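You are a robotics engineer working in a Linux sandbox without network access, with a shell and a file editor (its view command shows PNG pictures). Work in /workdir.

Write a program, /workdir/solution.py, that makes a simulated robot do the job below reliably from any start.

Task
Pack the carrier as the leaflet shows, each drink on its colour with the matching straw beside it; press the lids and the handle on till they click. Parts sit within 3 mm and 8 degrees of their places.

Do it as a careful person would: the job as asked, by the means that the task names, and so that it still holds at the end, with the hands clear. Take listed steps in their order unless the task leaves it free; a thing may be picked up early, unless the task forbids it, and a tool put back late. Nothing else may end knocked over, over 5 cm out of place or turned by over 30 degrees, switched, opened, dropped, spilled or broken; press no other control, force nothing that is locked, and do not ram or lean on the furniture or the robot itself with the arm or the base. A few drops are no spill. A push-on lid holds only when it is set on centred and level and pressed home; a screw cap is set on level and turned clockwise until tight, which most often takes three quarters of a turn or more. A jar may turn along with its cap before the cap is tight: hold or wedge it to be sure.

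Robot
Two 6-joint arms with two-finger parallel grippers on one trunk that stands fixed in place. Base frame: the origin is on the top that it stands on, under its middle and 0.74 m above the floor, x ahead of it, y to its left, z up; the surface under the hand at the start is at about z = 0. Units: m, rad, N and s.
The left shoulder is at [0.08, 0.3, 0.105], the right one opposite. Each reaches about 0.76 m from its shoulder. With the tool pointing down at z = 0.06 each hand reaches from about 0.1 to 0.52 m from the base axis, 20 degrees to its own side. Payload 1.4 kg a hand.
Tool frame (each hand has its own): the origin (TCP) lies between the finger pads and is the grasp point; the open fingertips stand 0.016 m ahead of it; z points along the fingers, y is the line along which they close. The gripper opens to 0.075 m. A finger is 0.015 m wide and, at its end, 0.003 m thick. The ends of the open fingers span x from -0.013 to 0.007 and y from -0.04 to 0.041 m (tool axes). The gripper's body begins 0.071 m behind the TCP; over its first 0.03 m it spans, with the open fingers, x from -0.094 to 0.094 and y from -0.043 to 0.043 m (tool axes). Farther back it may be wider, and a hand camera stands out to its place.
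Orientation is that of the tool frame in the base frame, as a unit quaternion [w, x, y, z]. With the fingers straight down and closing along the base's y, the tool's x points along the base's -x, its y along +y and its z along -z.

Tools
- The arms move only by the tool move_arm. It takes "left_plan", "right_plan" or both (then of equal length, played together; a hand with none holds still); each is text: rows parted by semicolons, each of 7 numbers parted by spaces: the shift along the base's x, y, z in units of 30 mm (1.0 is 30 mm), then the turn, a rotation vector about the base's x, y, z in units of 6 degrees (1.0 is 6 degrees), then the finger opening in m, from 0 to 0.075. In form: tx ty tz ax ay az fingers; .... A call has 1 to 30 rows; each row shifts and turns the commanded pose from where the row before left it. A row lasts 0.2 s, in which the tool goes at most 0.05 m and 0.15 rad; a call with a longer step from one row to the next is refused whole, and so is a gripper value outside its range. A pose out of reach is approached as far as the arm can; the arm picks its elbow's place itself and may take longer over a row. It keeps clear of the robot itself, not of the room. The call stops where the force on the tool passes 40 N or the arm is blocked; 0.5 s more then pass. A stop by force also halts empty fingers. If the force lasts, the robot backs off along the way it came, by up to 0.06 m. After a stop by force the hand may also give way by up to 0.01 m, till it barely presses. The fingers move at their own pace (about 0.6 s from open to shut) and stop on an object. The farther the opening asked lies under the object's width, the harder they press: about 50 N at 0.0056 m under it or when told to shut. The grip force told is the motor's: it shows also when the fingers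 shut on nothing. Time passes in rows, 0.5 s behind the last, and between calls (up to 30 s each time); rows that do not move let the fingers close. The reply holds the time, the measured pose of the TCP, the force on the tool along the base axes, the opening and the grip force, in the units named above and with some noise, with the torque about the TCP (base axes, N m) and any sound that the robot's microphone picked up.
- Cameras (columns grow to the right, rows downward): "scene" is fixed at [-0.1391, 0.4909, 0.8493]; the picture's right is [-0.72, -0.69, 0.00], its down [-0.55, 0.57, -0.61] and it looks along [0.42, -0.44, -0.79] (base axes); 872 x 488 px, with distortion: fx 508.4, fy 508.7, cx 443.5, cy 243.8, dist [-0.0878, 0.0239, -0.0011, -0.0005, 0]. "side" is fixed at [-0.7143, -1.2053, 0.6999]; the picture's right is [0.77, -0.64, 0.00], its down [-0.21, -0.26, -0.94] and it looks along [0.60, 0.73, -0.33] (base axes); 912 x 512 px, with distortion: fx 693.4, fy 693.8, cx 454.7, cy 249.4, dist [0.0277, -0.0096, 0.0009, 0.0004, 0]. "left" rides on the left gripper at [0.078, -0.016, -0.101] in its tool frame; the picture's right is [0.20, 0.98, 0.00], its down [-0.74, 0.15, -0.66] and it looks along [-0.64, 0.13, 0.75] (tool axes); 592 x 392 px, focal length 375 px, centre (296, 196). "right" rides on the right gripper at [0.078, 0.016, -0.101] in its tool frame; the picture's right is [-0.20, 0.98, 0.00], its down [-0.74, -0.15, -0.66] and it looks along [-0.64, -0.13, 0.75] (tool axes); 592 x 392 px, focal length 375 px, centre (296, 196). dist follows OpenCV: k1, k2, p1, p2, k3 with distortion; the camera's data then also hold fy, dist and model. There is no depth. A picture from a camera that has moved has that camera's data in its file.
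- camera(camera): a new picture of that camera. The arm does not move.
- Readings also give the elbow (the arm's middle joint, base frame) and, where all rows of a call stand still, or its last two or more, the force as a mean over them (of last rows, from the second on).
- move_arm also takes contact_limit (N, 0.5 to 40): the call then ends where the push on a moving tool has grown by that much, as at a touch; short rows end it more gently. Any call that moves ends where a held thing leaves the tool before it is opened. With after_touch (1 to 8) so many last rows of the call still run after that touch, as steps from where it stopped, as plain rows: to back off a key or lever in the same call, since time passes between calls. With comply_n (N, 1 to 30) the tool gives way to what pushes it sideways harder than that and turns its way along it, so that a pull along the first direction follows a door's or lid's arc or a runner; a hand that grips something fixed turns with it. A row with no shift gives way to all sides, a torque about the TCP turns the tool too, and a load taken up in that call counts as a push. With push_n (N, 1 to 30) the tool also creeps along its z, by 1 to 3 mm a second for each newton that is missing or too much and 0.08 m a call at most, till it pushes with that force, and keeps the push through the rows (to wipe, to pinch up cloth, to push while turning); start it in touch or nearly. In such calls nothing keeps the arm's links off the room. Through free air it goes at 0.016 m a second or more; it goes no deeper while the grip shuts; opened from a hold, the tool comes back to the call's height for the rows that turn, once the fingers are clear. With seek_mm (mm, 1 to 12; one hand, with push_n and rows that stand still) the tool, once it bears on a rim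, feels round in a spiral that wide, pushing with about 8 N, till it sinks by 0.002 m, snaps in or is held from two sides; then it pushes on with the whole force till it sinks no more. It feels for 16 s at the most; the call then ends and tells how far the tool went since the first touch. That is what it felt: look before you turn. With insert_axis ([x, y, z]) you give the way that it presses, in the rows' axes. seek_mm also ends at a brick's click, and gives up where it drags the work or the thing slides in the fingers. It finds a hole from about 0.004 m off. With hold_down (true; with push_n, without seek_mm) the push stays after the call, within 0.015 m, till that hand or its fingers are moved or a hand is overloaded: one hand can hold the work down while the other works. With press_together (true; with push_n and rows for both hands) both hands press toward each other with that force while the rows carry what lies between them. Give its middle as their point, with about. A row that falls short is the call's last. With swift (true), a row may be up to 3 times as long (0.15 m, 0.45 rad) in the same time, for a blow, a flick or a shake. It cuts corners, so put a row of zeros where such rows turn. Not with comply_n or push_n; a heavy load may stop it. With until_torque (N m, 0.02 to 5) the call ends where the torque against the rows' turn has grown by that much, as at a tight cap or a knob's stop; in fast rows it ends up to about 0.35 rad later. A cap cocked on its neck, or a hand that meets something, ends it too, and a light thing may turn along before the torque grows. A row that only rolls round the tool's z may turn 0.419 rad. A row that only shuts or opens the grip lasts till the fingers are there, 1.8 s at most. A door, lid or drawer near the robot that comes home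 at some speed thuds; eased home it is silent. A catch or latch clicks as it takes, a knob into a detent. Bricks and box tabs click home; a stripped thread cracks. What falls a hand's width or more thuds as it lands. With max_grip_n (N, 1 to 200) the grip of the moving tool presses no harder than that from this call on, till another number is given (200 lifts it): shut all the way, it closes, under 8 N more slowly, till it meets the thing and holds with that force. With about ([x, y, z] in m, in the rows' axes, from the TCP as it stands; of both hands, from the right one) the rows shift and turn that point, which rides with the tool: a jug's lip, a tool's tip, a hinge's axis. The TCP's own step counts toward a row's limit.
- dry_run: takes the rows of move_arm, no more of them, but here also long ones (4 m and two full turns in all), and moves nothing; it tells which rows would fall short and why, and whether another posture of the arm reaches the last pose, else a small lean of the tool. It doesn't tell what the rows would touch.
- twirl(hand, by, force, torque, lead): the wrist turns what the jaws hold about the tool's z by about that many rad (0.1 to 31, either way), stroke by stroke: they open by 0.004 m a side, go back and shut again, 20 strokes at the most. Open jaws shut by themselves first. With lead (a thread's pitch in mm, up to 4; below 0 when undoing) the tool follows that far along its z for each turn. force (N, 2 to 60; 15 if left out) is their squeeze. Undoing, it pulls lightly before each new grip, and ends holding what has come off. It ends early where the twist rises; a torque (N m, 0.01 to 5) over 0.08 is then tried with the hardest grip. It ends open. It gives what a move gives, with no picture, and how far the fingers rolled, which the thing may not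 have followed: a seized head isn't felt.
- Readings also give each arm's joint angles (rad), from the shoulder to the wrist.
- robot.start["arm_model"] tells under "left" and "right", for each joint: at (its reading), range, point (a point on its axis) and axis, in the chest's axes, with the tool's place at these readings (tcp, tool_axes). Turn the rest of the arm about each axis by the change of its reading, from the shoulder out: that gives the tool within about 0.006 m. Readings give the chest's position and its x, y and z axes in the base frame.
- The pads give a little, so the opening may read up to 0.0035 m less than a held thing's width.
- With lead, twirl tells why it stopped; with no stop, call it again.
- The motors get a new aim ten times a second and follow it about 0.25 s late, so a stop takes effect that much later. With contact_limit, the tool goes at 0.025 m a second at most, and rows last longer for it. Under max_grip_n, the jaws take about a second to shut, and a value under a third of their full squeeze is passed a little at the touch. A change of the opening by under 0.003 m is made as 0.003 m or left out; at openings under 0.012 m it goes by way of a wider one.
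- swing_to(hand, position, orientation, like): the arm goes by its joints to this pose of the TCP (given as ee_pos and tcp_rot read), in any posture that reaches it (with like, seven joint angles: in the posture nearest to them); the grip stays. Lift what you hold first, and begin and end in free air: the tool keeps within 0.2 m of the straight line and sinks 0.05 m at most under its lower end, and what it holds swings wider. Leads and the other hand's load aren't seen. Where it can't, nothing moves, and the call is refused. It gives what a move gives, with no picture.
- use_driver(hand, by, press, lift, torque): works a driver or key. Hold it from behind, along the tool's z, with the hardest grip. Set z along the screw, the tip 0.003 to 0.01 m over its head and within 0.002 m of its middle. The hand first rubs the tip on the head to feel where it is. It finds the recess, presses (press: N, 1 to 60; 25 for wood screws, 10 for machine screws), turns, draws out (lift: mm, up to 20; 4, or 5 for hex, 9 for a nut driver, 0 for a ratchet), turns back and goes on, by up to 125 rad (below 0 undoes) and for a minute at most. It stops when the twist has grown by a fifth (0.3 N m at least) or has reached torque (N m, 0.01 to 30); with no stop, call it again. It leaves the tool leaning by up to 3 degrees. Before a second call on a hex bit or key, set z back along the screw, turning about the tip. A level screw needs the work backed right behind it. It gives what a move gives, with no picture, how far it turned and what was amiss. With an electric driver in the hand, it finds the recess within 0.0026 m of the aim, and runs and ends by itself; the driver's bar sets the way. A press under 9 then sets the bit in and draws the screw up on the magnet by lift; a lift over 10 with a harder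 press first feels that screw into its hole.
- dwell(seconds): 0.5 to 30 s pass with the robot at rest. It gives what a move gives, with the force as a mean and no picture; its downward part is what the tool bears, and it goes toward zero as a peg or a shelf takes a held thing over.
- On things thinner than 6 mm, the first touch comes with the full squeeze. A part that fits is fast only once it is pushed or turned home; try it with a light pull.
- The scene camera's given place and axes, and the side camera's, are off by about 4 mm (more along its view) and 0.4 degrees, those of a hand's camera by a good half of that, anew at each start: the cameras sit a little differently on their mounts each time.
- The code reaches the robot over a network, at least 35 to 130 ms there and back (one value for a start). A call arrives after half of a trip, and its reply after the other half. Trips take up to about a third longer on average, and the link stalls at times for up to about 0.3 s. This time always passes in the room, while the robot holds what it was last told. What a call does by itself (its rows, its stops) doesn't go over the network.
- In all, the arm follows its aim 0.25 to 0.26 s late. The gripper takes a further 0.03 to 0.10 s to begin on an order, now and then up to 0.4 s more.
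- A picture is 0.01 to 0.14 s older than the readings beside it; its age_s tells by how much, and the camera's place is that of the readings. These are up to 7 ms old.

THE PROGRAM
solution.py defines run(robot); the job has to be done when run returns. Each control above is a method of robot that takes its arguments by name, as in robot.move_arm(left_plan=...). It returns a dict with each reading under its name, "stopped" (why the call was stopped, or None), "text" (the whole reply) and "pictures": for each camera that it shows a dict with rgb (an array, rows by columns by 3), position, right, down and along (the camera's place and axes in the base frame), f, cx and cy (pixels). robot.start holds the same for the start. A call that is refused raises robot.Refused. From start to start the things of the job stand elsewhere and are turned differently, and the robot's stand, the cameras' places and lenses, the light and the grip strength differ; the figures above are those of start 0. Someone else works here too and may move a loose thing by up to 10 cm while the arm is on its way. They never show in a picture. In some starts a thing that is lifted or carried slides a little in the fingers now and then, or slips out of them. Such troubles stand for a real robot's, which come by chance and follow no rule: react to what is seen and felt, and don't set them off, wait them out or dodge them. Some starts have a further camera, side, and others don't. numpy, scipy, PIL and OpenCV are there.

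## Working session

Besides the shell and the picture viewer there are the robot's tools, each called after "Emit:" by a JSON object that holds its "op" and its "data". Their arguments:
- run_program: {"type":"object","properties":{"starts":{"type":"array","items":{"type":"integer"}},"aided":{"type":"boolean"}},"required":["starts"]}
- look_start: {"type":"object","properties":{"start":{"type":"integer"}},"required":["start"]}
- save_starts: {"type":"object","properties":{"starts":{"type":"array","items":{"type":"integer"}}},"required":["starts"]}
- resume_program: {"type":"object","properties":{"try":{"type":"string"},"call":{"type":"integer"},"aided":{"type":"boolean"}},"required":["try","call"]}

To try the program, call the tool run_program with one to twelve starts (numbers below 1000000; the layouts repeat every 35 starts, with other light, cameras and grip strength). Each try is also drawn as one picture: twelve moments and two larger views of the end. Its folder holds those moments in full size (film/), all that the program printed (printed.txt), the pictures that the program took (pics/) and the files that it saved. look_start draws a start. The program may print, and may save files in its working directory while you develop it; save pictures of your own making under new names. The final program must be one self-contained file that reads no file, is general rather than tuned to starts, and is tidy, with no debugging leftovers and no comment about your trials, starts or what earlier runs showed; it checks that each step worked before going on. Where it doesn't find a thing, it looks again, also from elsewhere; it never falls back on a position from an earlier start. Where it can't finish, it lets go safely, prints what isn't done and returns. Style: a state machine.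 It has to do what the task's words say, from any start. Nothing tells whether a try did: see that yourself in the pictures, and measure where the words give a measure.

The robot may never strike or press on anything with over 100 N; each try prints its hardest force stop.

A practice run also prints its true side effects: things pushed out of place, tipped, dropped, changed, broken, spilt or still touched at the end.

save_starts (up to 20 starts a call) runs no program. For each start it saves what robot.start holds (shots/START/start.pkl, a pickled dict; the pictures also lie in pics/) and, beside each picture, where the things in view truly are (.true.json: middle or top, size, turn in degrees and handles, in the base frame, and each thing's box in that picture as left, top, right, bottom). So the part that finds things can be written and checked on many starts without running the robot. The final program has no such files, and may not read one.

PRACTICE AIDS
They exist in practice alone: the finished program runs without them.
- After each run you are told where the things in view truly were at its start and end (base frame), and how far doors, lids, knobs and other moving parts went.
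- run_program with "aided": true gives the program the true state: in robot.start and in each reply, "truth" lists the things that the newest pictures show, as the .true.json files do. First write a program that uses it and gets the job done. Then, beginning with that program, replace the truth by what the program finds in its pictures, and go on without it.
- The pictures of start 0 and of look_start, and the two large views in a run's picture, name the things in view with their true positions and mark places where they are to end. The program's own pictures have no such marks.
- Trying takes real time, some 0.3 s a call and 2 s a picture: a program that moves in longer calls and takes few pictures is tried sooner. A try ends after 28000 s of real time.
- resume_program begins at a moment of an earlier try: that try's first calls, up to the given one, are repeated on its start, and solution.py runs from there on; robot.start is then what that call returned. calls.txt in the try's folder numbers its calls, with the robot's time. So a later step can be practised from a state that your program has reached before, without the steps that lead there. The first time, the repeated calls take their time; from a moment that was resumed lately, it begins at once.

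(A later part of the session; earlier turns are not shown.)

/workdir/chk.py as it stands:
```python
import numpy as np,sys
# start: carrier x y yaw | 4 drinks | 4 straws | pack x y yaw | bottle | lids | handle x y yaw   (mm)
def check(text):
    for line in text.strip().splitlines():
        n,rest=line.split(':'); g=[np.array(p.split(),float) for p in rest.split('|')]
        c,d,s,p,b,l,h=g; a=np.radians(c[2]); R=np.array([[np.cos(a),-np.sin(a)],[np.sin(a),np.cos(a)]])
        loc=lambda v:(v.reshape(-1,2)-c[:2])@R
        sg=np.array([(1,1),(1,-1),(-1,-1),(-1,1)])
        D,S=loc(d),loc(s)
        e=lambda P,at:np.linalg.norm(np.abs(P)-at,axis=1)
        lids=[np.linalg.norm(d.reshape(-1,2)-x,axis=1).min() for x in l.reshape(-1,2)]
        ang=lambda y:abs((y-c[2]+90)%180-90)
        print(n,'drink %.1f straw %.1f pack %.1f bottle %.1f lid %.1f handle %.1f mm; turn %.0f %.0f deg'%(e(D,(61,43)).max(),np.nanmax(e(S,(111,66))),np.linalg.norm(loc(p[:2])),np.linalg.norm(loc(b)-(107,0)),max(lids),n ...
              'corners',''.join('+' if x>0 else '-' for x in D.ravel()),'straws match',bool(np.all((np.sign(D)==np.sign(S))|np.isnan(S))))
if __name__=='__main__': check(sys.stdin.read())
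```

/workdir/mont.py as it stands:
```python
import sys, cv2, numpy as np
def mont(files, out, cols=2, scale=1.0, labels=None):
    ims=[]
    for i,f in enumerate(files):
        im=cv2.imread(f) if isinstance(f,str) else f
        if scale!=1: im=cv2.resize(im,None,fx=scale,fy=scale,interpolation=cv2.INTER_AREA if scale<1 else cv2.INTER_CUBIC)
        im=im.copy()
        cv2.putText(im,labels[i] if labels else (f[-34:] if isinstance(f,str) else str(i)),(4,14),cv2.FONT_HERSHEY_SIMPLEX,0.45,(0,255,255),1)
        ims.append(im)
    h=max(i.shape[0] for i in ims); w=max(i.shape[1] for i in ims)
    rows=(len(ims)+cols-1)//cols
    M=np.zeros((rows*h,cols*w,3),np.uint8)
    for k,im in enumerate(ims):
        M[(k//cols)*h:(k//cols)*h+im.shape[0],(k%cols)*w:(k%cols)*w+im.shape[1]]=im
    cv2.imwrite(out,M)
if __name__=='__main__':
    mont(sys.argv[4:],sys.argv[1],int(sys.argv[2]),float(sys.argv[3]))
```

Emit:
{"op": "run_program", "data": {"starts": [183,218,221,188,190,191,193,194,196,197,198,200], "aided": false}}

```text
start 183: the program ran to its end; ended at 848 s after 537 calls; force stops 0; side effects: none; picture: runs/042_start183/film.png
truly, at the start (base frame, m): cup carrier middle [0.356, -0.001, 0.022], turned -92.0 degrees; jelly drink middle [0.251, 0.27, 0.046], turned -93.0 degrees; wide straw middle [0.47, -0.285, 0.078], turned -90.0 degrees; jelly drink middle [0.341, 0.381, 0.046], turned -93.0 degrees; wide straw middle [0.47, -0.195, 0.078], turned -90.0 degrees; jelly drink middle [0.336, 0.266, 0.046], turned -93.0 degrees; wide straw middle [0.47, -0.331, 0.078], turned -90.0 degrees; jelly drink middle [0.257, 0.385, 0.046], turned -93.0 degrees; wide straw middle [0.47, -0.24, 0.078], turned -90.0 degrees; tall ice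 pack middle [0.436, 0.376, 0.038], turned -93.0 degrees; syrup bottle middle [0.431, 0.261, 0.039], turned -93.0 degrees; drink lid middle [0.265, -0.207, 0.014], turned -90.0 degrees; drink lid middle [0.265, -0.295, 0.014], turned -90.0 degrees; drink lid middle [0.36, -0.207, 0.014], turned -90.0 degrees; drink lid middle [0.36, -0.295, 0.014], turned -90.0 degrees; carrier handle middle [0.38, -0.38, 0.074], turned -90.0 degrees
truly, at the end (base frame, m): cup carrier middle [0.356, -0.001, 0.022], turned -92.0 degrees; jelly drink middle [0.4, 0.06, 0.05], turned -136.0 degrees; wide straw middle [0.427, 0.108, 0.082], turned -47.0 degrees; jelly drink middle [0.395, -0.063, 0.05], turned -147.0 degrees; wide straw middle [0.417, -0.114, 0.082], turned -63.0 degrees; jelly drink middle [0.314, 0.063, 0.05], turned -125.0 degrees; wide straw middle [0.294, 0.113, 0.082], turned 27.0 degrees; jelly drink middle [0.31, -0.059, 0.05], turned -170.0 degrees; wide straw middle [0.285, -0.109, 0.082], turned -47.0 degrees; tall ice pack middle [0.355, 0.0, 0.042], turned -92.0 degrees; syrup bottle middle [0.351, -0.107, 0.043], turned -126.0 degrees; drink lid middle [0.395, -0.063, 0.097], turned -79.0 degrees; drink lid middle [0.31, -0.059, 0.097], turned -107.0 degrees; drink lid middle [0.4, 0.06, 0.097], turned -48.0 degrees; drink lid middle [0.314, 0.063, 0.097], turned -32.0 degrees; carrier handle middle [0.356, -0.001, 0.078], turned -92.0 degrees

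start 218: the program ran to its end; ended at 809 s after 498 calls; force stops 0; side effects: none; picture: runs/042_start218/film.png
truly, at the start (base frame, m): cup carrier middle [0.356, -0.001, 0.022], turned -92.0 degrees; jelly drink middle [0.251, 0.27, 0.046], turned -93.0 degrees; wide straw middle [0.47, -0.285, 0.078], turned -90.0 degrees; jelly drink middle [0.341, 0.381, 0.046], turned -93.0 degrees; wide straw middle [0.47, -0.195, 0.078], turned -90.0 degrees; jelly drink middle [0.336, 0.266, 0.046], turned -93.0 degrees; wide straw middle [0.47, -0.331, 0.078], turned -90.0 degrees; jelly drink middle [0.257, 0.385, 0.046], turned -93.0 degrees; wide straw middle [0.47, -0.24, 0.078], turned -90.0 degrees; tall ice pack middle [0.436, 0.376, 0.038], turned -93.0 degrees; syrup bottle middle [0.431, 0.261, 0.039], turned -93.0 degrees; drink lid middle [0.265, -0.207, 0.014], turned -90.0 degrees; drink lid middle [0.265, -0.295, 0.014], turned -90.0 degrees; drink lid middle [0.36, -0.207, 0.014], turned -90.0 degrees; drink lid middle [0.36, -0.295, 0.014], turned -90.0 degrees; carrier handle middle [0.38, -0.38, 0.074], turned -90.0 degrees
truly, at the end (base frame, m): cup carrier middle [0.356, -0.001, 0.022], turned -92.0 degrees; jelly drink middle [0.401, 0.059, 0.05], turned -126.0 degrees; wide straw middle [0.426, 0.107, 0.082], turned -47.0 degrees; jelly drink middle [0.395, -0.062, 0.05], turned -155.0 degrees; wide straw middle [0.418, -0.114, 0.082], turned -62.0 degrees; jelly drink middle [0.316, 0.061, 0.05], turned -126.0 degrees; wide straw middle [0.294, 0.113, 0.082], turned 14.0 degrees; jelly drink middle [0.31, -0.058, 0.05], turned -169.0 degrees; wide straw middle [0.285, -0.109, 0.082], turned -47.0 degrees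; tall ice pack middle [0.356, 0.0, 0.042], turned -93.0 degrees; syrup bottle middle [0.351, -0.107, 0.043], turned -141.0 degrees; drink lid middle [0.395, -0.062, 0.097], turned -105.0 degrees; drink lid middle [0.31, -0.058, 0.097], turned -62.0 degrees; drink lid middle [0.401, 0.059, 0.097], turned -46.0 degrees; drink lid middle [0.316, 0.061, 0.097], turned -77.0 degrees; carrier handle middle [0.356, -0.001, 0.078], turned -92.0 degrees

start 221: the program ran to its end; ended at 903 s after 573 calls; force stops 0; side effects: none; picture: runs/042_start221/film.png
truly, at the start (base frame, m): cup carrier middle [0.321, 0.181, 0.022], turned 167.0 degrees; jelly drink middle [0.202, 0.495, 0.046], turned -100.0 degrees; wide straw middle [0.47, -0.085, 0.078], turned -90.0 degrees; jelly drink middle [0.305, 0.594, 0.046], turned -100.0 degrees; wide straw middle [0.47, 0.005, 0.078], turned -90.0 degrees; jelly drink middle [0.286, 0.481, 0.046], turned -100.0 degrees; wide straw middle [0.47, -0.13, 0.078], turned -90.0 degrees; jelly drink middle [0.221, 0.609, 0.046], turned -100.0 degrees; wide straw middle [0.47, -0.04, 0.078], turned -90.0 degrees; tall ice pack middle [0.399, 0.578, 0.038], turned -100.0 degrees; syrup bottle middle [0.379, 0.465, 0.039], turned -100.0 degrees; drink lid middle [0.265, -0.007, 0.014], turned -90.0 degrees; drink lid middle [0.265, -0.095, 0.014], turned -90.0 degrees; drink lid middle [0.36, -0.007, 0.014], turned -90.0 degrees; drink lid middle [0.36, -0.095, 0.014], turned -90.0 degrees; carrier handle middle [0.38, -0.18, 0.074], turned -90.0 degrees
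truly, at the end (base frame, m): cup carrier middle [0.321, 0.181, 0.022], turned 167.0 degrees; jelly drink middle [0.37, 0.125, 0.05], turned 172.0 degrees; wide straw middle [0.416, 0.092, 0.082], turned -59.0 degrees; jelly drink middle [0.251, 0.152, 0.05], turned 171.0 degrees; wide straw middle [0.199, 0.141, 0.082], turned -44.0 degrees; jelly drink middle [0.389, 0.209, 0.05], turned -159.0 degrees; wide straw middle [0.445, 0.221, 0.082], turned -73.0 degrees; jelly drink middle [0.27, 0.235, 0.05], turned 173.0 degrees; wide straw middle [0.227, 0.27, 0.082], turned -58.0 degrees; tall ice pack middle [0.321, 0.18, 0.042], turned 168.0 degrees; syrup bottle middle [0.216, 0.204, 0.043], turned 172.0 degrees; drink lid middle [0.37, 0.125, 0.097], turned -74.0 degrees; drink lid middle [0.27, 0.235, 0.097], turned -13.0 degrees; drink lid middle [0.389, 0.209, 0.097], turned -30.0 degrees; drink lid middle [0.251, 0.152, 0.097], turned -28.0 degrees; carrier handle middle [0.321, 0.181, 0.078], turned -13.0 degrees
lid of the blue drink: the left arm stopped in row 1 (left hand): the held thing left the tool; the commanded pose is now the measured one
handle: set down, to be taken up another way

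start 188: the program ran to its end; ended at 863 s after 558 calls; force stops 0; side effects: none; picture: runs/042_start188/film.png
truly, at the start (base frame, m): cup carrier middle [0.386, 0.226, 0.022], turned -87.0 degrees; jelly drink middle [0.238, 0.472, 0.046], turned -78.0 degrees; wide straw middle [0.47, -0.085, 0.078], turned -90.0 degrees; jelly drink middle [0.298, 0.602, 0.046], turned -78.0 degrees; wide straw middle [0.47, 0.005, 0.078], turned -90.0 degrees; jelly drink middle [0.322, 0.489, 0.046], turned -78.0 degrees; wide straw middle [0.47, -0.13, 0.078], turned -90.0 degrees; jelly drink middle [0.215, 0.585, 0.046], turned -78.0 degrees; wide straw middle [0.47, -0.04, 0.078], turned -90.0 degrees; tall ice pack middle [0.391, 0.621, 0.038], turned -78.0 degrees; syrup bottle middle [0.415, 0.509, 0.039], turned -78.0 degrees; drink lid middle [0.265, -0.007, 0.014], turned -90.0 degrees; drink lid middle [0.265, -0.095, 0.014], turned -90.0 degrees; drink lid middle [0.36, -0.007, 0.014], turned -90.0 degrees; drink lid middle [0.36, -0.095, 0.014], turned -90.0 degrees; carrier handle middle [0.38, -0.18, 0.074], turned -90.0 degrees
truly, at the end (base frame, m): cup carrier middle [0.386, 0.226, 0.022], turned -87.0 degrees; jelly drink middle [0.427, 0.288, 0.05], turned -121.0 degrees; wide straw middle [0.447, 0.34, 0.082], turned -88.0 degrees; jelly drink middle [0.431, 0.167, 0.05], turned -135.0 degrees; wide straw middle [0.457, 0.118, 0.082], turned -57.0 degrees; jelly drink middle [0.34, 0.284, 0.05], turned -106.0 degrees; wide straw middle [0.315, 0.334, 0.082], turned -27.0 degrees; jelly drink middle [0.345, 0.163, 0.05], turned -165.0 degrees; wide straw middle [0.325, 0.112, 0.082], turned -57.0 degrees; tall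 ice pack middle [0.385, 0.227, 0.042], turned -87.0 degrees; syrup bottle middle [0.391, 0.12, 0.043], turned 62.0 degrees; drink lid middle [0.427, 0.288, 0.097], turned -13.0 degrees; drink lid middle [0.34, 0.284, 0.097], turned -13.0 degrees; drink lid middle [0.431, 0.167, 0.097], turned -73.0 degrees; drink lid middle [0.345, 0.163, 0.097], turned -103.0 degrees; carrier handle middle [0.386, 0.226, 0.078], turned -88.0 degrees
handle: set down, to be taken up another way

start 190: the program ran to its end; ended at 840 s after 526 calls; force stops 0; side effects: none; picture: runs/042_start190/film.png
truly, at the start (base frame, m): cup carrier middle [0.335, 0.055, 0.022], turned -174.0 degrees; jelly drink middle [0.26, 0.284, 0.046], turned -83.0 degrees; wide straw middle [0.47, -0.285, 0.078], turned -90.0 degrees; jelly drink middle [0.33, 0.409, 0.046], turned -83.0 degrees; wide straw middle [0.47, -0.195, 0.078], turned -90.0 degrees; jelly drink middle [0.344, 0.295, 0.046], turned -83.0 degrees; wide straw middle [0.47, -0.33, 0.078], turned -90.0 degrees; jelly drink middle [0.246, 0.399, 0.046], turned -83.0 degrees; wide straw middle [0.47, -0.24, 0.078], turned -90.0 degrees; tall ice pack middle [0.424, 0.421, 0.038], turned -83.0 degrees; syrup bottle middle [0.438, 0.306, 0.039], turned -83.0 degrees; drink lid middle [0.265, -0.207, 0.014], turned -90.0 degrees; drink lid middle [0.265, -0.295, 0.014], turned -90.0 degrees; drink lid middle [0.36, -0.207, 0.014], turned -90.0 degrees; drink lid middle [0.36, -0.295, 0.014], turned -90.0 degrees; carrier handle middle [0.38, -0.38, 0.074], turned -90.0 degrees
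truly, at the end (base frame, m): cup carrier middle [0.335, 0.055, 0.022], turned -174.0 degrees; jelly drink middle [0.4, 0.021, 0.05], turned -121.0 degrees; wide straw middle [0.453, 0.001, 0.082], turned -54.0 degrees; jelly drink middle [0.279, 0.008, 0.05], turned -151.0 degrees; wide straw middle [0.232, -0.023, 0.082], turned -53.0 degrees; jelly drink middle [0.39, 0.106, 0.05], turned -91.0 degrees; wide straw middle [0.438, 0.133, 0.082], turned -8.0 degrees; jelly drink middle [0.268, 0.093, 0.05], turned -166.0 degrees; wide straw middle [0.218, 0.109, 0.082], turned -54.0 degrees; tall ice pack middle [0.335, 0.056, 0.042], turned -174.0 degrees; syrup bottle middle [0.229, 0.044, 0.043], turned 178.0 degrees; drink lid middle [0.39, 0.106, 0.097], turned -98.0 degrees; drink lid middle [0.279, 0.008, 0.097], turned -37.0 degrees; drink lid middle [0.4, 0.021, 0.097], turned -84.0 degrees; drink lid middle [0.268, 0.093, 0.097], turned -23.0 degrees; carrier handle middle [0.335, 0.055, 0.078], turned 6.0 degrees

start 191: the program ran to its end; ended at 792 s after 502 calls; force stops 0; side effects: none; picture: runs/042_start191/film.png
truly, at the start (base frame, m): cup carrier middle [0.347, 0.208, 0.022], turned -89.0 degrees; jelly drink middle [0.191, 0.482, 0.046], turned -96.0 degrees; wide straw middle [0.47, -0.085, 0.078], turned -90.0 degrees; jelly drink middle [0.288, 0.587, 0.046], turned -96.0 degrees; wide straw middle [0.47, 0.005, 0.078], turned -90.0 degrees; jelly drink middle [0.276, 0.473, 0.046], turned -96.0 degrees; wide straw middle [0.47, -0.13, 0.078], turned -90.0 degrees; jelly drink middle [0.204, 0.597, 0.046], turned -96.0 degrees; wide straw middle [0.47, -0.04, 0.078], turned -90.0 degrees; tall ice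 pack middle [0.383, 0.577, 0.038], turned -96.0 degrees; syrup bottle middle [0.37, 0.463, 0.039], turned -96.0 degrees; drink lid middle [0.265, -0.007, 0.014], turned -90.0 degrees; drink lid middle [0.265, -0.095, 0.014], turned -90.0 degrees; drink lid middle [0.36, -0.007, 0.014], turned -90.0 degrees; drink lid middle [0.36, -0.095, 0.014], turned -90.0 degrees; carrier handle middle [0.38, -0.18, 0.074], turned -90.0 degrees
truly, at the end (base frame, m): cup carrier middle [0.347, 0.208, 0.022], turned -89.0 degrees; jelly drink middle [0.388, 0.27, 0.05], turned -126.0 degrees; wide straw middle [0.411, 0.321, 0.082], turned -88.0 degrees; jelly drink middle [0.391, 0.148, 0.05], turned -170.0 degrees; wide straw middle [0.416, 0.099, 0.082], turned -58.0 degrees; jelly drink middle [0.302, 0.268, 0.05], turned -140.0 degrees; wide straw middle [0.279, 0.318, 0.082], turned -14.0 degrees; jelly drink middle [0.306, 0.148, 0.05], turned 176.0 degrees; wide straw middle [0.284, 0.095, 0.082], turned -59.0 degrees; tall ice pack middle [0.347, 0.209, 0.042], turned -89.0 degrees; syrup bottle middle [0.35, 0.102, 0.043], turned -140.0 degrees; drink lid middle [0.388, 0.27, 0.097], turned -13.0 degrees; drink lid middle [0.306, 0.148, 0.097], turned -15.0 degrees; drink lid middle [0.391, 0.148, 0.097], turned -58.0 degrees; drink lid middle [0.302, 0.268, 0.097], turned -74.0 degrees; carrier handle middle [0.347, 0.208, 0.078], turned -89.0 degrees
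handle: set down, to be taken up another way

start 193: the program ran to its end; ended at 827 s after 501 calls; force stops 0; side effects: none; picture: runs/042_start193/film.png
truly, at the start (base frame, m): cup carrier middle [0.354, 0.221, 0.022], turned 76.0 degrees; jelly drink middle [0.23, 0.483, 0.046], turned -76.0 degrees; wide straw middle [0.47, -0.085, 0.078], turned -90.0 degrees; jelly drink middle [0.284, 0.615, 0.046], turned -76.0 degrees; wide straw middle [0.47, 0.005, 0.078], turned -90.0 degrees; jelly drink middle [0.313, 0.504, 0.046], turned -76.0 degrees; wide straw middle [0.47, -0.13, 0.078], turned -90.0 degrees; jelly drink middle [0.202, 0.594, 0.046], turned -76.0 degrees; wide straw middle [0.47, -0.04, 0.078], turned -90.0 degrees; tall ice pack middle [0.376, 0.639, 0.038], turned -76.0 degrees; syrup bottle middle [0.405, 0.527, 0.039], turned -76.0 degrees; drink lid middle [0.265, -0.007, 0.014], turned -90.0 degrees; drink lid middle [0.265, -0.095, 0.014], turned -90.0 degrees; drink lid middle [0.36, -0.007, 0.014], turned -90.0 degrees; drink lid middle [0.36, -0.095, 0.014], turned -90.0 degrees; carrier handle middle [0.38, -0.18, 0.074], turned -90.0 degrees
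truly, at the end (base frame, m): cup carrier middle [0.354, 0.221, 0.022], turned 76.0 degrees; jelly drink middle [0.298, 0.174, 0.05], turned -149.0 degrees; wide straw middle [0.264, 0.129, 0.082], turned -59.0 degrees; jelly drink middle [0.326, 0.291, 0.05], turned -134.0 degrees; wide straw middle [0.317, 0.345, 0.082], turned -14.0 degrees; jelly drink middle [0.381, 0.153, 0.05], turned -149.0 degrees; wide straw middle [0.393, 0.098, 0.082], turned -104.0 degrees; jelly drink middle [0.409, 0.271, 0.05], turned -120.0 degrees; wide straw middle [0.445, 0.314, 0.082], turned -29.0 degrees; tall ice pack middle [0.354, 0.222, 0.042], turned -104.0 degrees; syrup bottle middle [0.379, 0.324, 0.043], turned 60.0 degrees; drink lid middle [0.381, 0.153, 0.097], turned -58.0 degrees; drink lid middle [0.298, 0.174, 0.097], turned -27.0 degrees; drink lid middle [0.409, 0.271, 0.097], turned -44.0 degrees; drink lid middle [0.326, 0.291, 0.097], turned -89.0 degrees; carrier handle middle [0.354, 0.221, 0.078], turned -104.0 degrees
handle: set down, to be taken up another way

start 194: the program ran to its end; ended at 938 s after 580 calls; force stops 0; side effects: none; picture: runs/042_start194/film.png
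truly, at the start (base frame, m): cup carrier middle [0.36, 0.08, 0.022], turned 176.0 degrees; jelly drink middle [0.252, 0.356, 0.046], turned -84.0 degrees; wide straw middle [0.47, -0.235, 0.078], turned -90.0 degrees; jelly drink middle [0.325, 0.479, 0.046], turned -84.0 degrees; wide straw middle [0.47, -0.145, 0.078], turned -90.0 degrees; jelly drink middle [0.337, 0.365, 0.046], turned -84.0 degrees; wide straw middle [0.47, -0.28, 0.078], turned -90.0 degrees; jelly drink middle [0.241, 0.47, 0.046], turned -84.0 degrees; wide straw middle [0.47, -0.19, 0.078], turned -90.0 degrees; tall ice pack middle [0.42, 0.489, 0.038], turned -84.0 degrees; syrup bottle middle [0.431, 0.375, 0.039], turned -84.0 degrees; drink lid middle [0.265, -0.157, 0.014], turned -90.0 degrees; drink lid middle [0.265, -0.245, 0.014], turned -90.0 degrees; drink lid middle [0.36, -0.157, 0.014], turned -90.0 degrees; drink lid middle [0.36, -0.245, 0.014], turned -90.0 degrees; carrier handle middle [0.38, -0.33, 0.074], turned -90.0 degrees
truly, at the end (base frame, m): cup carrier middle [0.36, 0.08, 0.022], turned 176.0 degrees; jelly drink middle [0.416, 0.033, 0.05], turned -148.0 degrees; wide straw middle [0.466, 0.006, 0.082], turned -63.0 degrees; jelly drink middle [0.296, 0.042, 0.05], turned -172.0 degrees; jelly drink middle [0.423, 0.119, 0.05], turned -118.0 degrees; wide straw middle [0.476, 0.138, 0.082], turned -34.0 degrees; jelly drink middle [0.302, 0.127, 0.05], turned -133.0 degrees; wide straw middle [0.254, 0.155, 0.082], turned -93.0 degrees; tall ice pack middle [0.359, 0.081, 0.042], turned 176.0 degrees; syrup bottle middle [0.254, 0.088, 0.043], turned -178.0 degrees; drink lid middle [0.416, 0.033, 0.097], turned -79.0 degrees; drink lid middle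 [0.302, 0.127, 0.097], turned -35.0 degrees; drink lid middle [0.423, 0.119, 0.097], turned -65.0 degrees; drink lid middle [0.296, 0.042, 0.097], turned -31.0 degrees; carrier handle middle [0.36, 0.08, 0.078], turned -4.0 degrees; blue kerchief middle [0.187, -0.611, 0.02], its own corners [[0.188, -0.511, 0.0], [0.169, -0.596, 0.003], [0.229, -0.77, 0.001], [0.169, -0.527, 0.024]], 14% lying open
green drink: the part has left the fingers

start 196: the program ran to its end; ended at 994 s after 612 calls; force stops 0; side effects: none; picture: runs/042_start196/film.png
truly, at the start (base frame, m): cup carrier middle [0.353, 0.205, 0.022], turned -90.0 degrees; jelly drink middle [0.256, 0.466, 0.046], turned -89.0 degrees; wide straw middle [0.47, -0.085, 0.078], turned -90.0 degrees; jelly drink middle [0.339, 0.583, 0.046], turned -89.0 degrees; wide straw middle [0.47, 0.005, 0.078], turned -90.0 degrees; jelly drink middle [0.341, 0.468, 0.046], turned -89.0 degrees; wide straw middle [0.47, -0.13, 0.078], turned -90.0 degrees; jelly drink middle [0.254, 0.581, 0.046], turned -89.0 degrees; wide straw middle [0.47, -0.04, 0.078], turned -90.0 degrees; tall ice pack middle [0.434, 0.585, 0.038], turned -89.0 degrees; syrup bottle middle [0.436, 0.47, 0.039], turned -89.0 degrees; drink lid middle [0.265, -0.007, 0.014], turned -90.0 degrees; drink lid middle [0.265, -0.095, 0.014], turned -90.0 degrees; drink lid middle [0.36, -0.007, 0.014], turned -90.0 degrees; drink lid middle [0.36, -0.095, 0.014], turned -90.0 degrees; carrier handle middle [0.38, -0.18, 0.074], turned -90.0 degrees
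truly, at the end (base frame, m): cup carrier middle [0.353, 0.205, 0.022], turned -90.0 degrees; jelly drink middle [0.394, 0.267, 0.05], turned -118.0 degrees; wide straw middle [0.418, 0.317, 0.082], turned -75.0 degrees; jelly drink middle [0.394, 0.145, 0.05], turned -164.0 degrees; wide straw middle [0.42, 0.094, 0.082], turned -59.0 degrees; jelly drink middle [0.31, 0.267, 0.05], turned -135.0 degrees; wide straw middle [0.287, 0.316, 0.082], turned -14.0 degrees; jelly drink middle [0.309, 0.145, 0.05], turned 178.0 degrees; wide straw middle [0.288, 0.094, 0.082], turned -60.0 degrees; tall ice pack middle [0.352, 0.205, 0.042], turned -90.0 degrees; syrup bottle middle [0.352, 0.099, 0.043], turned -118.0 degrees; drink lid middle [0.394, 0.267, 0.097], turned -15.0 degrees; drink lid middle [0.309, 0.145, 0.097], turned 16.0 degrees; drink lid middle [0.394, 0.145, 0.097], turned -32.0 degrees; drink lid middle [0.31, 0.267, 0.097], turned -106.0 degrees; carrier handle middle [0.353, 0.205, 0.078], turned -90.0 degrees
handle: set down, to be taken up another way

start 197: the program ran to its end; ended at 852 s after 517 calls; force stops 0; side effects: none; picture: runs/042_start197/film.png
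truly, at the start (base frame, m): cup carrier middle [0.376, 0.202, 0.022], turned -89.0 degrees; jelly drink middle [0.225, 0.476, 0.046], turned -92.0 degrees; wide straw middle [0.47, -0.085, 0.078], turned -90.0 degrees; jelly drink middle [0.314, 0.588, 0.046], turned -92.0 degrees; wide straw middle [0.47, 0.005, 0.078], turned -90.0 degrees; jelly drink middle [0.31, 0.473, 0.046], turned -92.0 degrees; wide straw middle [0.47, -0.13, 0.078], turned -90.0 degrees; jelly drink middle [0.229, 0.591, 0.046], turned -92.0 degrees; wide straw middle [0.47, -0.04, 0.078], turned -90.0 degrees; tall ice pack middle [0.409, 0.584, 0.038], turned -92.0 degrees; syrup bottle middle [0.405, 0.469, 0.039], turned -92.0 degrees; drink lid middle [0.265, -0.007, 0.014], turned -90.0 degrees; drink lid middle [0.265, -0.095, 0.014], turned -90.0 degrees; drink lid middle [0.36, -0.007, 0.014], turned -90.0 degrees; drink lid middle [0.36, -0.095, 0.014], turned -90.0 degrees; carrier handle middle [0.38, -0.18, 0.074], turned -90.0 degrees
truly, at the end (base frame, m): cup carrier middle [0.376, 0.202, 0.022], turned -89.0 degrees; jelly drink middle [0.417, 0.264, 0.05], turned -121.0 degrees; wide straw middle [0.439, 0.315, 0.082], turned -89.0 degrees; jelly drink middle [0.421, 0.144, 0.05], turned -166.0 degrees; wide straw middle [0.445, 0.092, 0.082], turned -60.0 degrees; jelly drink middle [0.331, 0.262, 0.05], turned -136.0 degrees; wide straw middle [0.307, 0.311, 0.082], turned -109.0 degrees; jelly drink middle [0.335, 0.142, 0.05], turned 180.0 degrees; wide straw middle [0.313, 0.089, 0.082], turned -44.0 degrees; tall ice pack middle [0.377, 0.202, 0.042], turned -89.0 degrees; syrup bottle middle [0.379, 0.096, 0.043], turned -106.0 degrees; drink lid middle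 [0.417, 0.264, 0.097], turned -16.0 degrees; drink lid middle [0.331, 0.262, 0.097], turned -13.0 degrees; drink lid middle [0.421, 0.144, 0.097], turned -60.0 degrees; drink lid middle [0.335, 0.142, 0.097], turned -117.0 degrees; carrier handle middle [0.376, 0.202, 0.078], turned -89.0 degrees
handle: set down, to be taken up another way

start 198: the program ran to its end; ended at 1033 s after 607 calls; force stops 0; side effects: none; picture: runs/042_start198/film.png
truly, at the start (base frame, m): cup carrier middle [0.369, 0.212, 0.022], turned 102.0 degrees; jelly drink middle [0.223, 0.481, 0.046], turned -86.0 degrees; wide straw middle [0.47, -0.085, 0.078], turned -90.0 degrees; jelly drink middle [0.301, 0.601, 0.046], turned -86.0 degrees; wide straw middle [0.47, 0.005, 0.078], turned -90.0 degrees; jelly drink middle [0.308, 0.486, 0.046], turned -86.0 degrees; wide straw middle [0.47, -0.13, 0.078], turned -90.0 degrees; jelly drink middle [0.216, 0.595, 0.046], turned -86.0 degrees; wide straw middle [0.47, -0.04, 0.078], turned -90.0 degrees; tall ice pack middle [0.395, 0.607, 0.038], turned -86.0 degrees; syrup bottle middle [0.403, 0.493, 0.039], turned -86.0 degrees; drink lid middle [0.265, -0.007, 0.014], turned -90.0 degrees; drink lid middle [0.265, -0.095, 0.014], turned -90.0 degrees; drink lid middle [0.36, -0.007, 0.014], turned -90.0 degrees; drink lid middle [0.36, -0.095, 0.014], turned -90.0 degrees; carrier handle middle [0.38, -0.18, 0.074], turned -90.0 degrees
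truly, at the end (base frame, m): cup carrier middle [0.369, 0.212, 0.022], turned 102.0 degrees; jelly drink middle [0.339, 0.144, 0.05], turned -149.0 degrees; wide straw middle [0.327, 0.089, 0.082], turned -49.0 degrees; jelly drink middle [0.313, 0.263, 0.05], turned -135.0 degrees; wide straw middle [0.283, 0.307, 0.082], turned -109.0 degrees; jelly drink middle [0.423, 0.161, 0.05], turned -134.0 degrees; wide straw middle [0.456, 0.117, 0.082], turned -108.0 degrees; jelly drink middle [0.398, 0.281, 0.05], turned -120.0 degrees; wide straw middle [0.412, 0.334, 0.082], turned -64.0 degrees; tall ice pack middle [0.37, 0.212, 0.042], turned -78.0 degrees; syrup bottle middle [0.348, 0.316, 0.043], turned 90.0 degrees; drink lid middle [0.398, 0.281, 0.097], turned -3.0 degrees; drink lid middle [0.313, 0.263, 0.097], turned -35.0 degrees; drink lid middle [0.423, 0.161, 0.097], turned -78.0 degrees; drink lid middle [0.339, 0.144, 0.097], turned -64.0 degrees; carrier handle middle [0.369, 0.212, 0.078], turned -78.0 degrees
handle: set down, to be taken up another way

start 200: the program ran to its end; ended at 782 s after 489 calls; force stops 0; side effects: none; picture: runs/042_start200/film.png
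truly, at the start (base frame, m): cup carrier middle [0.315, 0.067, 0.022], turned 16.0 degrees; jelly drink middle [0.262, 0.302, 0.046], turned -89.0 degrees; wide straw middle [0.47, -0.285, 0.078], turned -90.0 degrees; jelly drink middle [0.345, 0.419, 0.046], turned -89.0 degrees; wide straw middle [0.47, -0.195, 0.078], turned -90.0 degrees; jelly drink middle [0.347, 0.304, 0.046], turned -89.0 degrees; wide straw middle [0.47, -0.33, 0.078], turned -90.0 degrees; jelly drink middle [0.26, 0.417, 0.046], turned -89.0 degrees; wide straw middle [0.47, -0.241, 0.078], turned -90.0 degrees; tall ice pack middle [0.44, 0.421, 0.038], turned -89.0 degrees; syrup bottle middle [0.442, 0.306, 0.039], turned -89.0 degrees; drink lid middle [0.265, -0.207, 0.014], turned -90.0 degrees; drink lid middle [0.265, -0.295, 0.014], turned -90.0 degrees; drink lid middle [0.36, -0.207, 0.014], turned -90.0 degrees; drink lid middle [0.36, -0.295, 0.014], turned -90.0 degrees; carrier handle middle [0.38, -0.38, 0.074], turned -90.0 degrees
truly, at the end (base frame, m): cup carrier middle [0.315, 0.067, 0.022], turned 16.0 degrees; jelly drink middle [0.244, 0.093, 0.05], turned -133.0 degrees; wide straw middle [0.19, 0.099, 0.082], turned -14.0 degrees; jelly drink middle [0.361, 0.124, 0.05], turned -147.0 degrees; wide straw middle [0.403, 0.162, 0.082], turned -59.0 degrees; jelly drink middle [0.267, 0.01, 0.05], turned -145.0 degrees; wide straw middle [0.226, -0.027, 0.082], turned -30.0 degrees; jelly drink middle [0.384, 0.043, 0.05], turned -164.0 degrees; wide straw middle [0.44, 0.035, 0.082], turned -44.0 degrees; tall ice pack middle [0.315, 0.067, 0.042], turned -164.0 degrees; syrup bottle middle [0.416, 0.097, 0.043], turned -73.0 degrees; drink lid middle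 [0.361, 0.124, 0.097], turned -58.0 degrees; drink lid middle [0.267, 0.01, 0.097], turned -90.0 degrees; drink lid middle [0.384, 0.043, 0.097], turned -73.0 degrees; drink lid middle [0.244, 0.093, 0.097], turned 0.0 degrees; carrier handle middle [0.315, 0.067, 0.078], turned 16.0 degrees
```

```bash
cd /workdir && python chk.py <<'E'
183: 356 -1 -92|400 60 395 -63 314 63 310 -59|427 108 417 -114 294 113 285 -109|355 0 -92|351 -107|395 -63 310 -59 400 60 314 63|356 -1 -92
218: 356 -1 -92|401 59 395 -62 316 61 310 -58|426 107 418 -114 294 113 285 -109|356 0 -93|351 -107|395 -62 310 -58 401 59 316 61|356 -1 -92
221: 321 181 167|370 125 251 152 389 209 270 235|416 92 199 141 445 221 227 270|321 180 168|216 204|370 125 270 235 389 209 251 152|321 181 -13
188: 386 226 -87|427 288 431 167 340 284 345 163|447 340 457 118 315 334 325 112|385 227 -87|391 120|427 288 340 284 431 167 345 163|386 226 -88
190: 335 55 -174|400 21 279 8 390 106 268 93|453 1 232 -23 438 133 218 109|335 56 -174|229 44|390 106 279 8 400 21 268 93|335 55 6
191: 347 208 -89|388 270 391 148 302 268 306 148|411 321 416 99 279 318 284 95|347 209 -89|350 102|388 270 306 148 391 148 302 268|347 208 -89
193: 354 221 76|298 174 326 291 381 153 409 271|264 129 317 345 393 98 445 314|354 222 -104|379 324|381 153 298 174 409 271 326 291|354 221 -104
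196: 353 205 -90|394 267 394 145 310 267 309 145|418 317 420 94 287 316 288 94|352 205 -90|352 99|394 267 309 145 394 145 310 267|353 205 -90
197: 376 202 -89|417 264 421 144 331 262 335 142|439 315 445 92 307 311 313 89|377 202 -89|379 96|417 264 331 262 421 144 335 142|376 202 -89
198: 369 212 102|339 144 313 263 423 161 398 281|327 89 283 307 456 117 412 334|370 212 -78|348 316|398 281 313 263 423 161 339 144|369 212 -78
200: 315 67 16|244 93 361 124 267 10 384 43|190 99 403 162 226 -27 440 35|315 67 -164|416 97|361 124 267 10 384 43 244 93|315 67 16
E
echo "194 with the unlisted straw's entry filled by its nominal place (not a measurement of that straw):"
python chk.py <<'E'
194: 360 80 176|416 33 296 42 423 119 302 127|466 6 245 22 476 138 254 155|359 81 176|254 88|416 33 302 127 423 119 296 42|360 80 -4
E
for s in 194 221; do ls runs/042_start$s/pics | grep png | tr '\n' ' '; echo; ls runs/042_start$s/film; done
P=runs/042_start194/pics; python mont.py /tmp/m6.png 3 0.8 $(ls $P/*.png | tail -6)
```

```text
183 drink 1.9 straw 1.3 pack 1.4 bottle 1.6 lid 0.0 handle 0.0 mm; turn 0 0 deg corners -+++--+- straws match True
218 drink 2.6 straw 1.3 pack 1.0 bottle 1.6 lid 0.0 handle 0.0 mm; turn 1 0 deg corners -+++--+- straws match True
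221 drink 2.0 straw 1.7 pack 1.0 bottle 1.3 lid 0.0 handle 0.0 mm; turn 1 0 deg corners -+++--+- straws match True
188 drink 1.7 straw 0.9 pack 1.4 bottle 1.0 lid 0.0 handle 0.0 mm; turn 0 1 deg corners -+++--+- straws match True
190 drink 2.4 straw 0.9 pack 1.0 bottle 0.5 lid 0.0 handle 0.0 mm; turn 0 0 deg corners -+++--+- straws match True
191 drink 2.0 straw 1.4 pack 1.0 bottle 1.5 lid 0.0 handle 0.0 mm; turn 0 0 deg corners -+++--+- straws match True
193 drink 1.9 straw 1.9 pack 1.0 bottle 1.2 lid 0.0 handle 0.0 mm; turn 0 0 deg corners -+++--+- straws match True
196 drink 2.2 straw 1.4 pack 1.0 bottle 1.4 lid 0.0 handle 0.0 mm; turn 0 0 deg corners -+++--+- straws match True
197 drink 2.4 straw 1.4 pack 1.0 bottle 1.5 lid 0.0 handle 0.0 mm; turn 0 0 deg corners -+++--+- straws match True
198 drink 1.3 straw 1.6 pack 1.0 bottle 1.4 lid 0.0 handle 0.0 mm; turn 0 0 deg corners -+++--+- straws match True
200 drink 1.7 straw 1.1 pack 0.0 bottle 1.9 lid 0.0 handle 0.0 mm; turn 0 0 deg corners -+++--+- straws match True
194 with the unlisted straw's entry filled by its nominal place (not a measurement of that straw):
194 drink 1.9 straw 1.4 pack 1.4 bottle 0.9 lid 0.0 handle 0.0 mm; turn 0 0 deg corners -+++--+- straws match True
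000_left.png 000_right.png 000_scene.png 000_side.png 007_right.png 011_left.png 014_left.png 016_left.png 019_left.png 021_right.png 024_left.png 026_right.png 029_left.png 032_right.png 034_right.png 037_right.png 039_right.png 045_left.png 047_left.png 049_left.png 055_left.png 059_left.png 061_left.png 069_left.png 072_left.png 076_left.png 079_left.png 081_left.png 086_left.png 090_left.png 092_left.png 099_left.png 102_left.png 106_left.png 108_left.png 111_left.png 115_left.png 120_left.png 122_left.png 133_left.png 137_left.png 140_left.png 142_left.png 145_left.png 151_left.png 162_left.png 165_left.png 167_left.png 169_left.png 175_left.png 177_left.png 179_left.png 192_left.png 196_left.png 199_left.png 201_left.png 203_left.png 212_left.png 215_left.png 218_left.png 224_left.png 234_left.png 237_left.png 239_left.png 241_left.png 246_left.png 249_left.png 251_left.png 253_left.png 263_left.png 270_right.png 272_right.png 274_right.png 279_right.png 282_right.png 284_right.png 288_right.png 290_right.png 292_right.png 298_left.png 307_right.png 309_right.png 311_right.png 316_left.png 319_right.png 328_right.png 331_right.png 333_right.png 335_right.png 338_right.png 343_right.png 345_right.png 352_right.png 361_right.png 366_left.png 368_left.png 370_left.png 375_left.png 379_left.png 382_left.png 387_left.png 390_left.png 394_left.png 396_left.png 398_left.png 404_left.png 408_left.png 410_left.png 416_left.png 419_left.png 426_right.png 428_right.png 430_right.png 435_right.png 438_right.png 440_right.png 443_left.png 458_right.png 460_left.png 464_right.png 466_right.png 468_left.png 474_right.png 477_right.png 481_right.png 484_right.png 486_right.png 492_right.png 496_right.png 498_right.png 500_left.png 508_right.png 511_right.png 515_right.png 517_right.png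 519_right.png 525_right.png 529_right.png 531_right.png 534_left.png 545_right.png 548_right.png 553_right.png 555_right.png 557_right.png 562_right.png 565_right.png 567_right.png 569_left.png 576_right.png 579_right.png 584_right.png 586_right.png 588_right.png 593_right.png 598_right.png 600_right.png 602_left.png 614_right.png 624_right.png 626_right.png 629_right.png 631_right.png 633_right.png 
00_0s.png
01_39s.png
02_80s.png
03_105s.png
04_152s.png
05_220s.png
06_302s.png
07_418s.png
08_587s.png
09_690s.png
10_815s.png
11_938s.png
000_left.png 000_right.png 000_scene.png 000_side.png 008_left.png 011_right.png 013_right.png 016_right.png 018_right.png 021_right.png 023_right.png 026_left.png 028_left.png 031_left.png 036_left.png 039_left.png 041_left.png 050_left.png 054_left.png 056_left.png 064_left.png 068_left.png 072_left.png 075_left.png 077_left.png 082_left.png 087_left.png 089_left.png 096_left.png 100_left.png 104_left.png 106_left.png 108_left.png 112_left.png 117_left.png 119_left.png 125_left.png 128_left.png 132_left.png 134_left.png 136_left.png 143_left.png 145_left.png 150_left.png 152_left.png 158_left.png 161_left.png 164_left.png 167_left.png 169_left.png 174_left.png 178_left.png 180_left.png 186_left.png 196_left.png 201_left.png 203_left.png 205_left.png 209_left.png 213_left.png 215_left.png 218_left.png 228_left.png 231_left.png 233_left.png 235_left.png 245_left.png 247_left.png 249_left.png 255_left.png 258_left.png 260_left.png 265_left.png 275_left.png 282_right.png 284_right.png 286_right.png 290_right.png 293_right.png 296_right.png 306_right.png 316_right.png 321_left.png 323_left.png 325_left.png 332_left.png 336_left.png 338_left.png 347_left.png 350_left.png 354_left.png 356_left.png 358_left.png 362_left.png 366_left.png 368_left.png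 372_left.png 375_left.png 378_left.png 380_left.png 383_left.png 387_left.png 391_left.png 393_left.png 397_right.png 407_left.png 410_left.png 416_right.png 418_right.png 420_right.png 424_right.png 427_right.png 429_right.png 432_left.png 446_right.png 449_right.png 453_right.png 456_right.png 458_right.png 463_right.png 467_right.png 469_right.png 471_left.png 487_right.png 489_right.png 491_left.png 498_right.png 500_right.png 503_right.png 505_left.png 520_right.png 522_right.png 524_right.png 526_left.png 532_right.png 535_right.png 539_right.png 541_right.png 543_right.png 549_right.png 552_right.png 555_right.png 557_left.png 562_right.png 565_right.png 569_right.png 571_right.png 573_right.png 580_right.png 584_right.png 586_right.png 588_left.png 594_right.png 596_right.png 599_right.png 605_left.png 607_left.png 618_left.png 620_left.png 623_left.png 626_left.png 
00_0s.png
01_39s.png
02_74s.png
03_112s.png
04_160s.png
05_231s.png
06_287s.png
07_401s.png
08_558s.png
09_690s.png
10_809s.png
11_903s.png
```

View /tmp/m6.png

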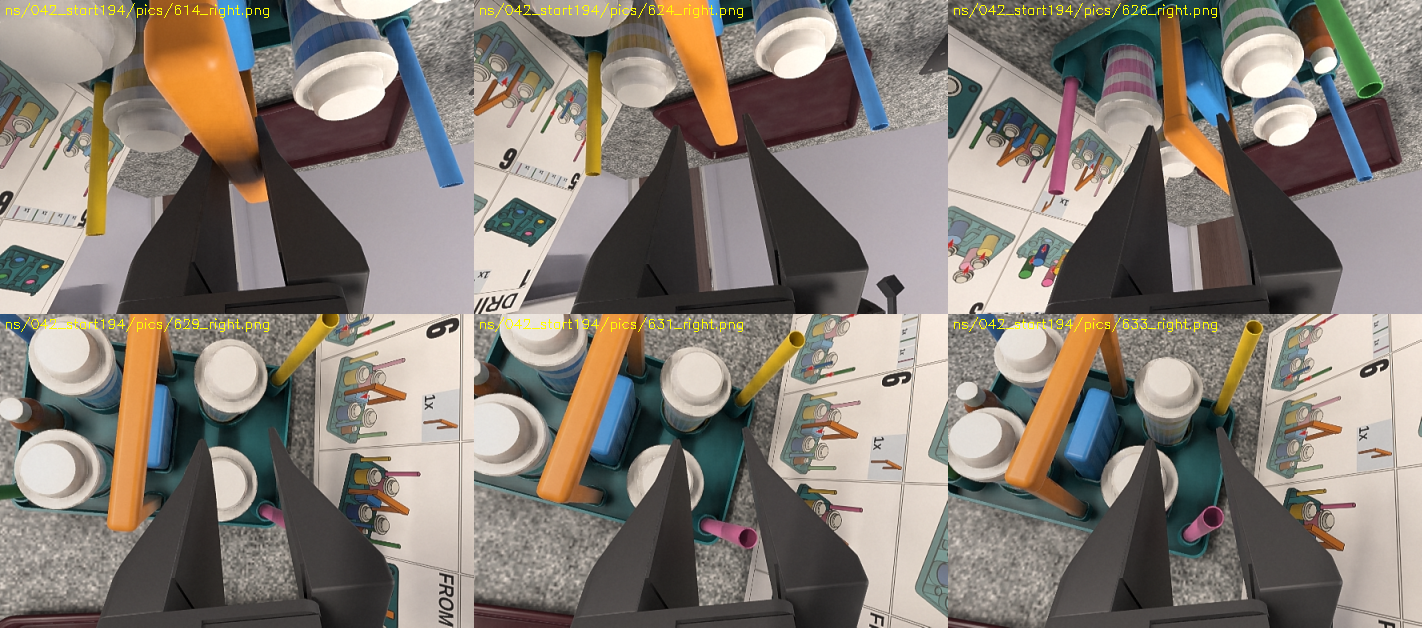

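View /workdir/runs/042_start194/film.png

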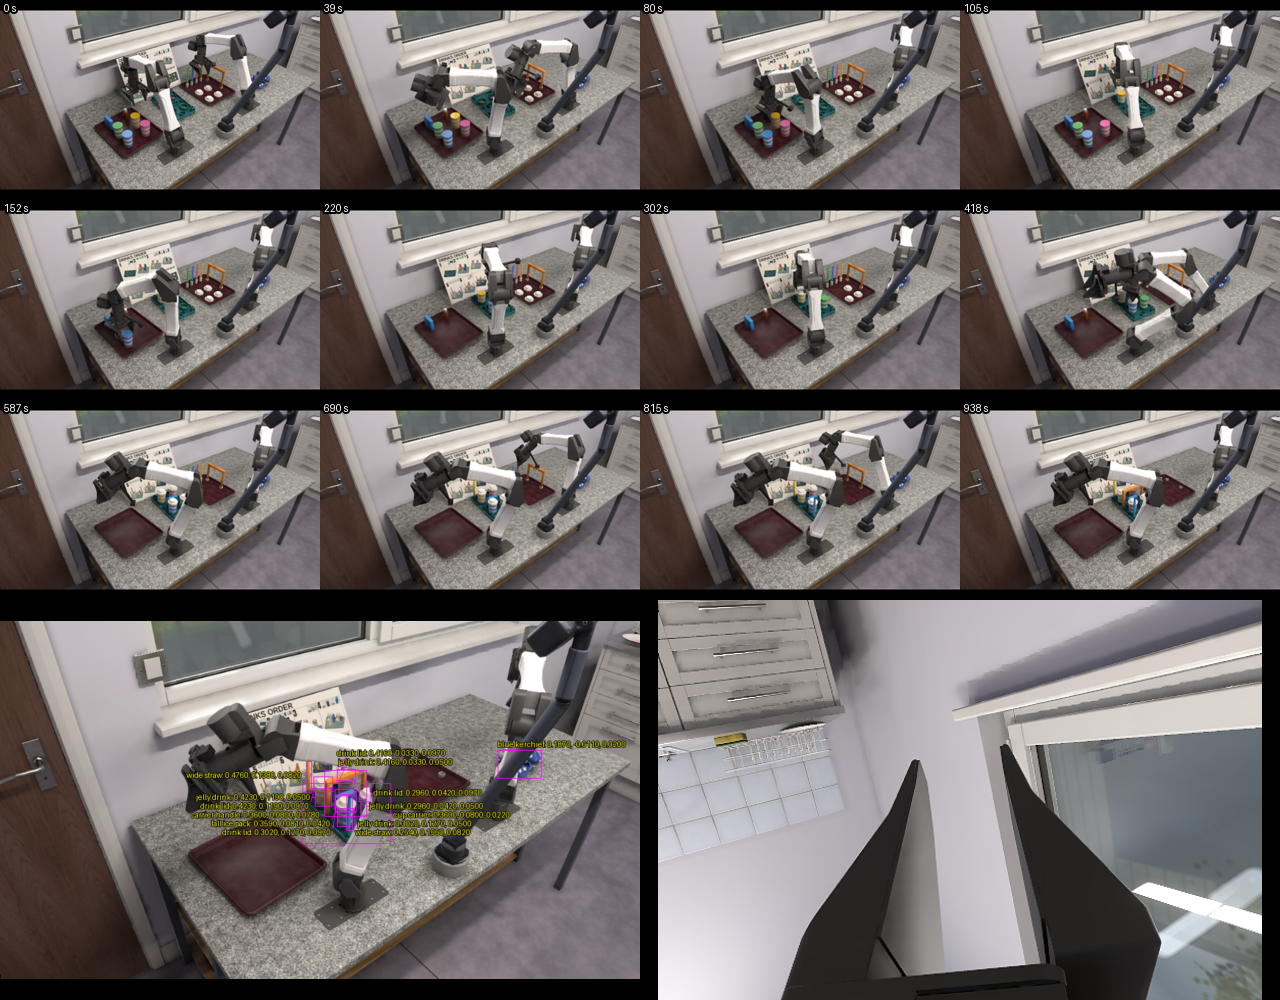

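```bash
cd /workdir && P=runs/042_start194/pics; Q=runs/042_start221/pics; python mont.py /tmp/m7.png 6 0.42 $P/{137,140,142,145,151,162,165,167,169,175,177,179}_left.png $Q/{228,231,233,235,245,247,249,255,258,260,265,275}_left.png
```

```text
(no output)
```

View /tmp/m7.png

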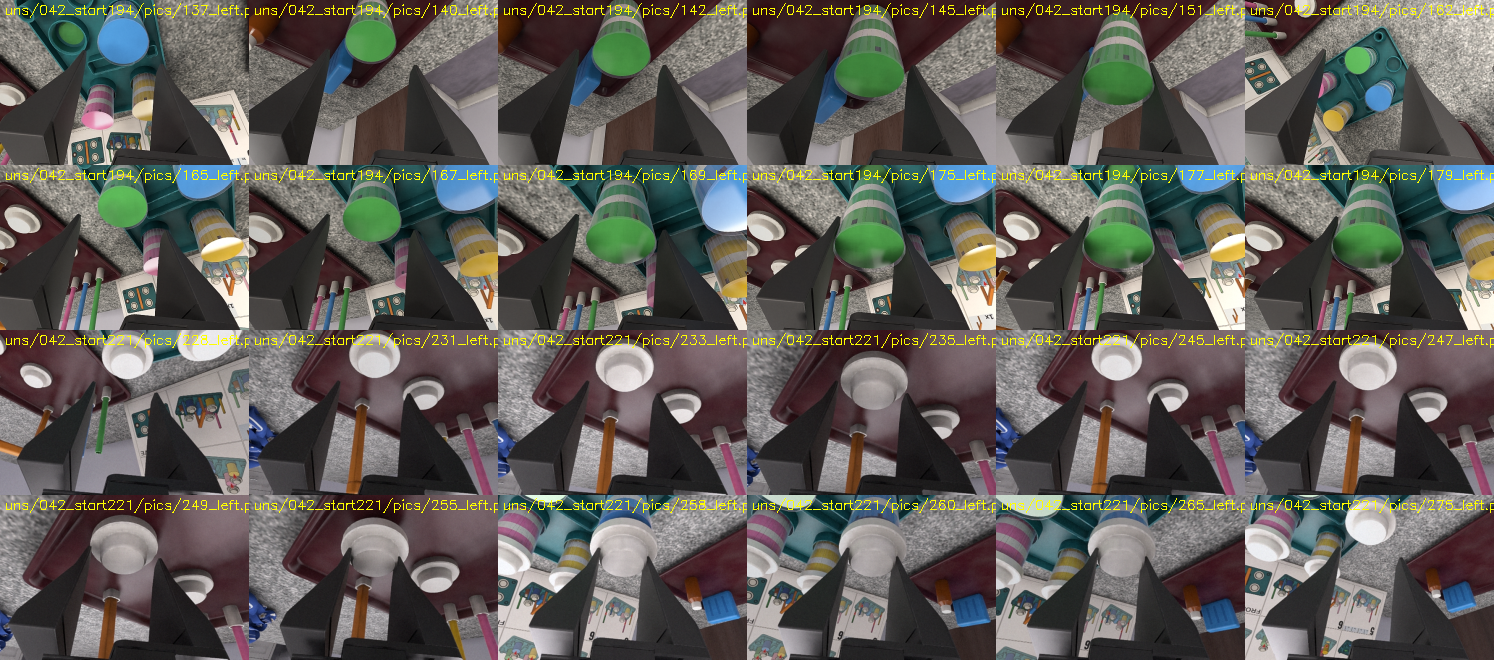

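```bash
cd /workdir && cmp solution.py runs/042_start200/solution.py && echo "solution.py is the file last run"; grep -nE "open\(|pickle|truth|imwrite|start[0-9]|trial|debug" solution.py | grep -v "def open\|self.open" ; grep -n "^import\|^from" solution.py; grep -l "not done" runs/042_*/printed.txt | wc -l
```

```text
solution.py is the file last run
8:import contextlib
9:import itertools
10:from dataclasses import dataclass, field
11:from enum import Enum
13:import cv2
14:import numpy as np
15:from scipy.ndimage import gaussian_filter1d, maximum_filter1d
16:from scipy.spatial import ConvexHull, cKDTree
17:from scipy.spatial.transform import Rotation
0
```

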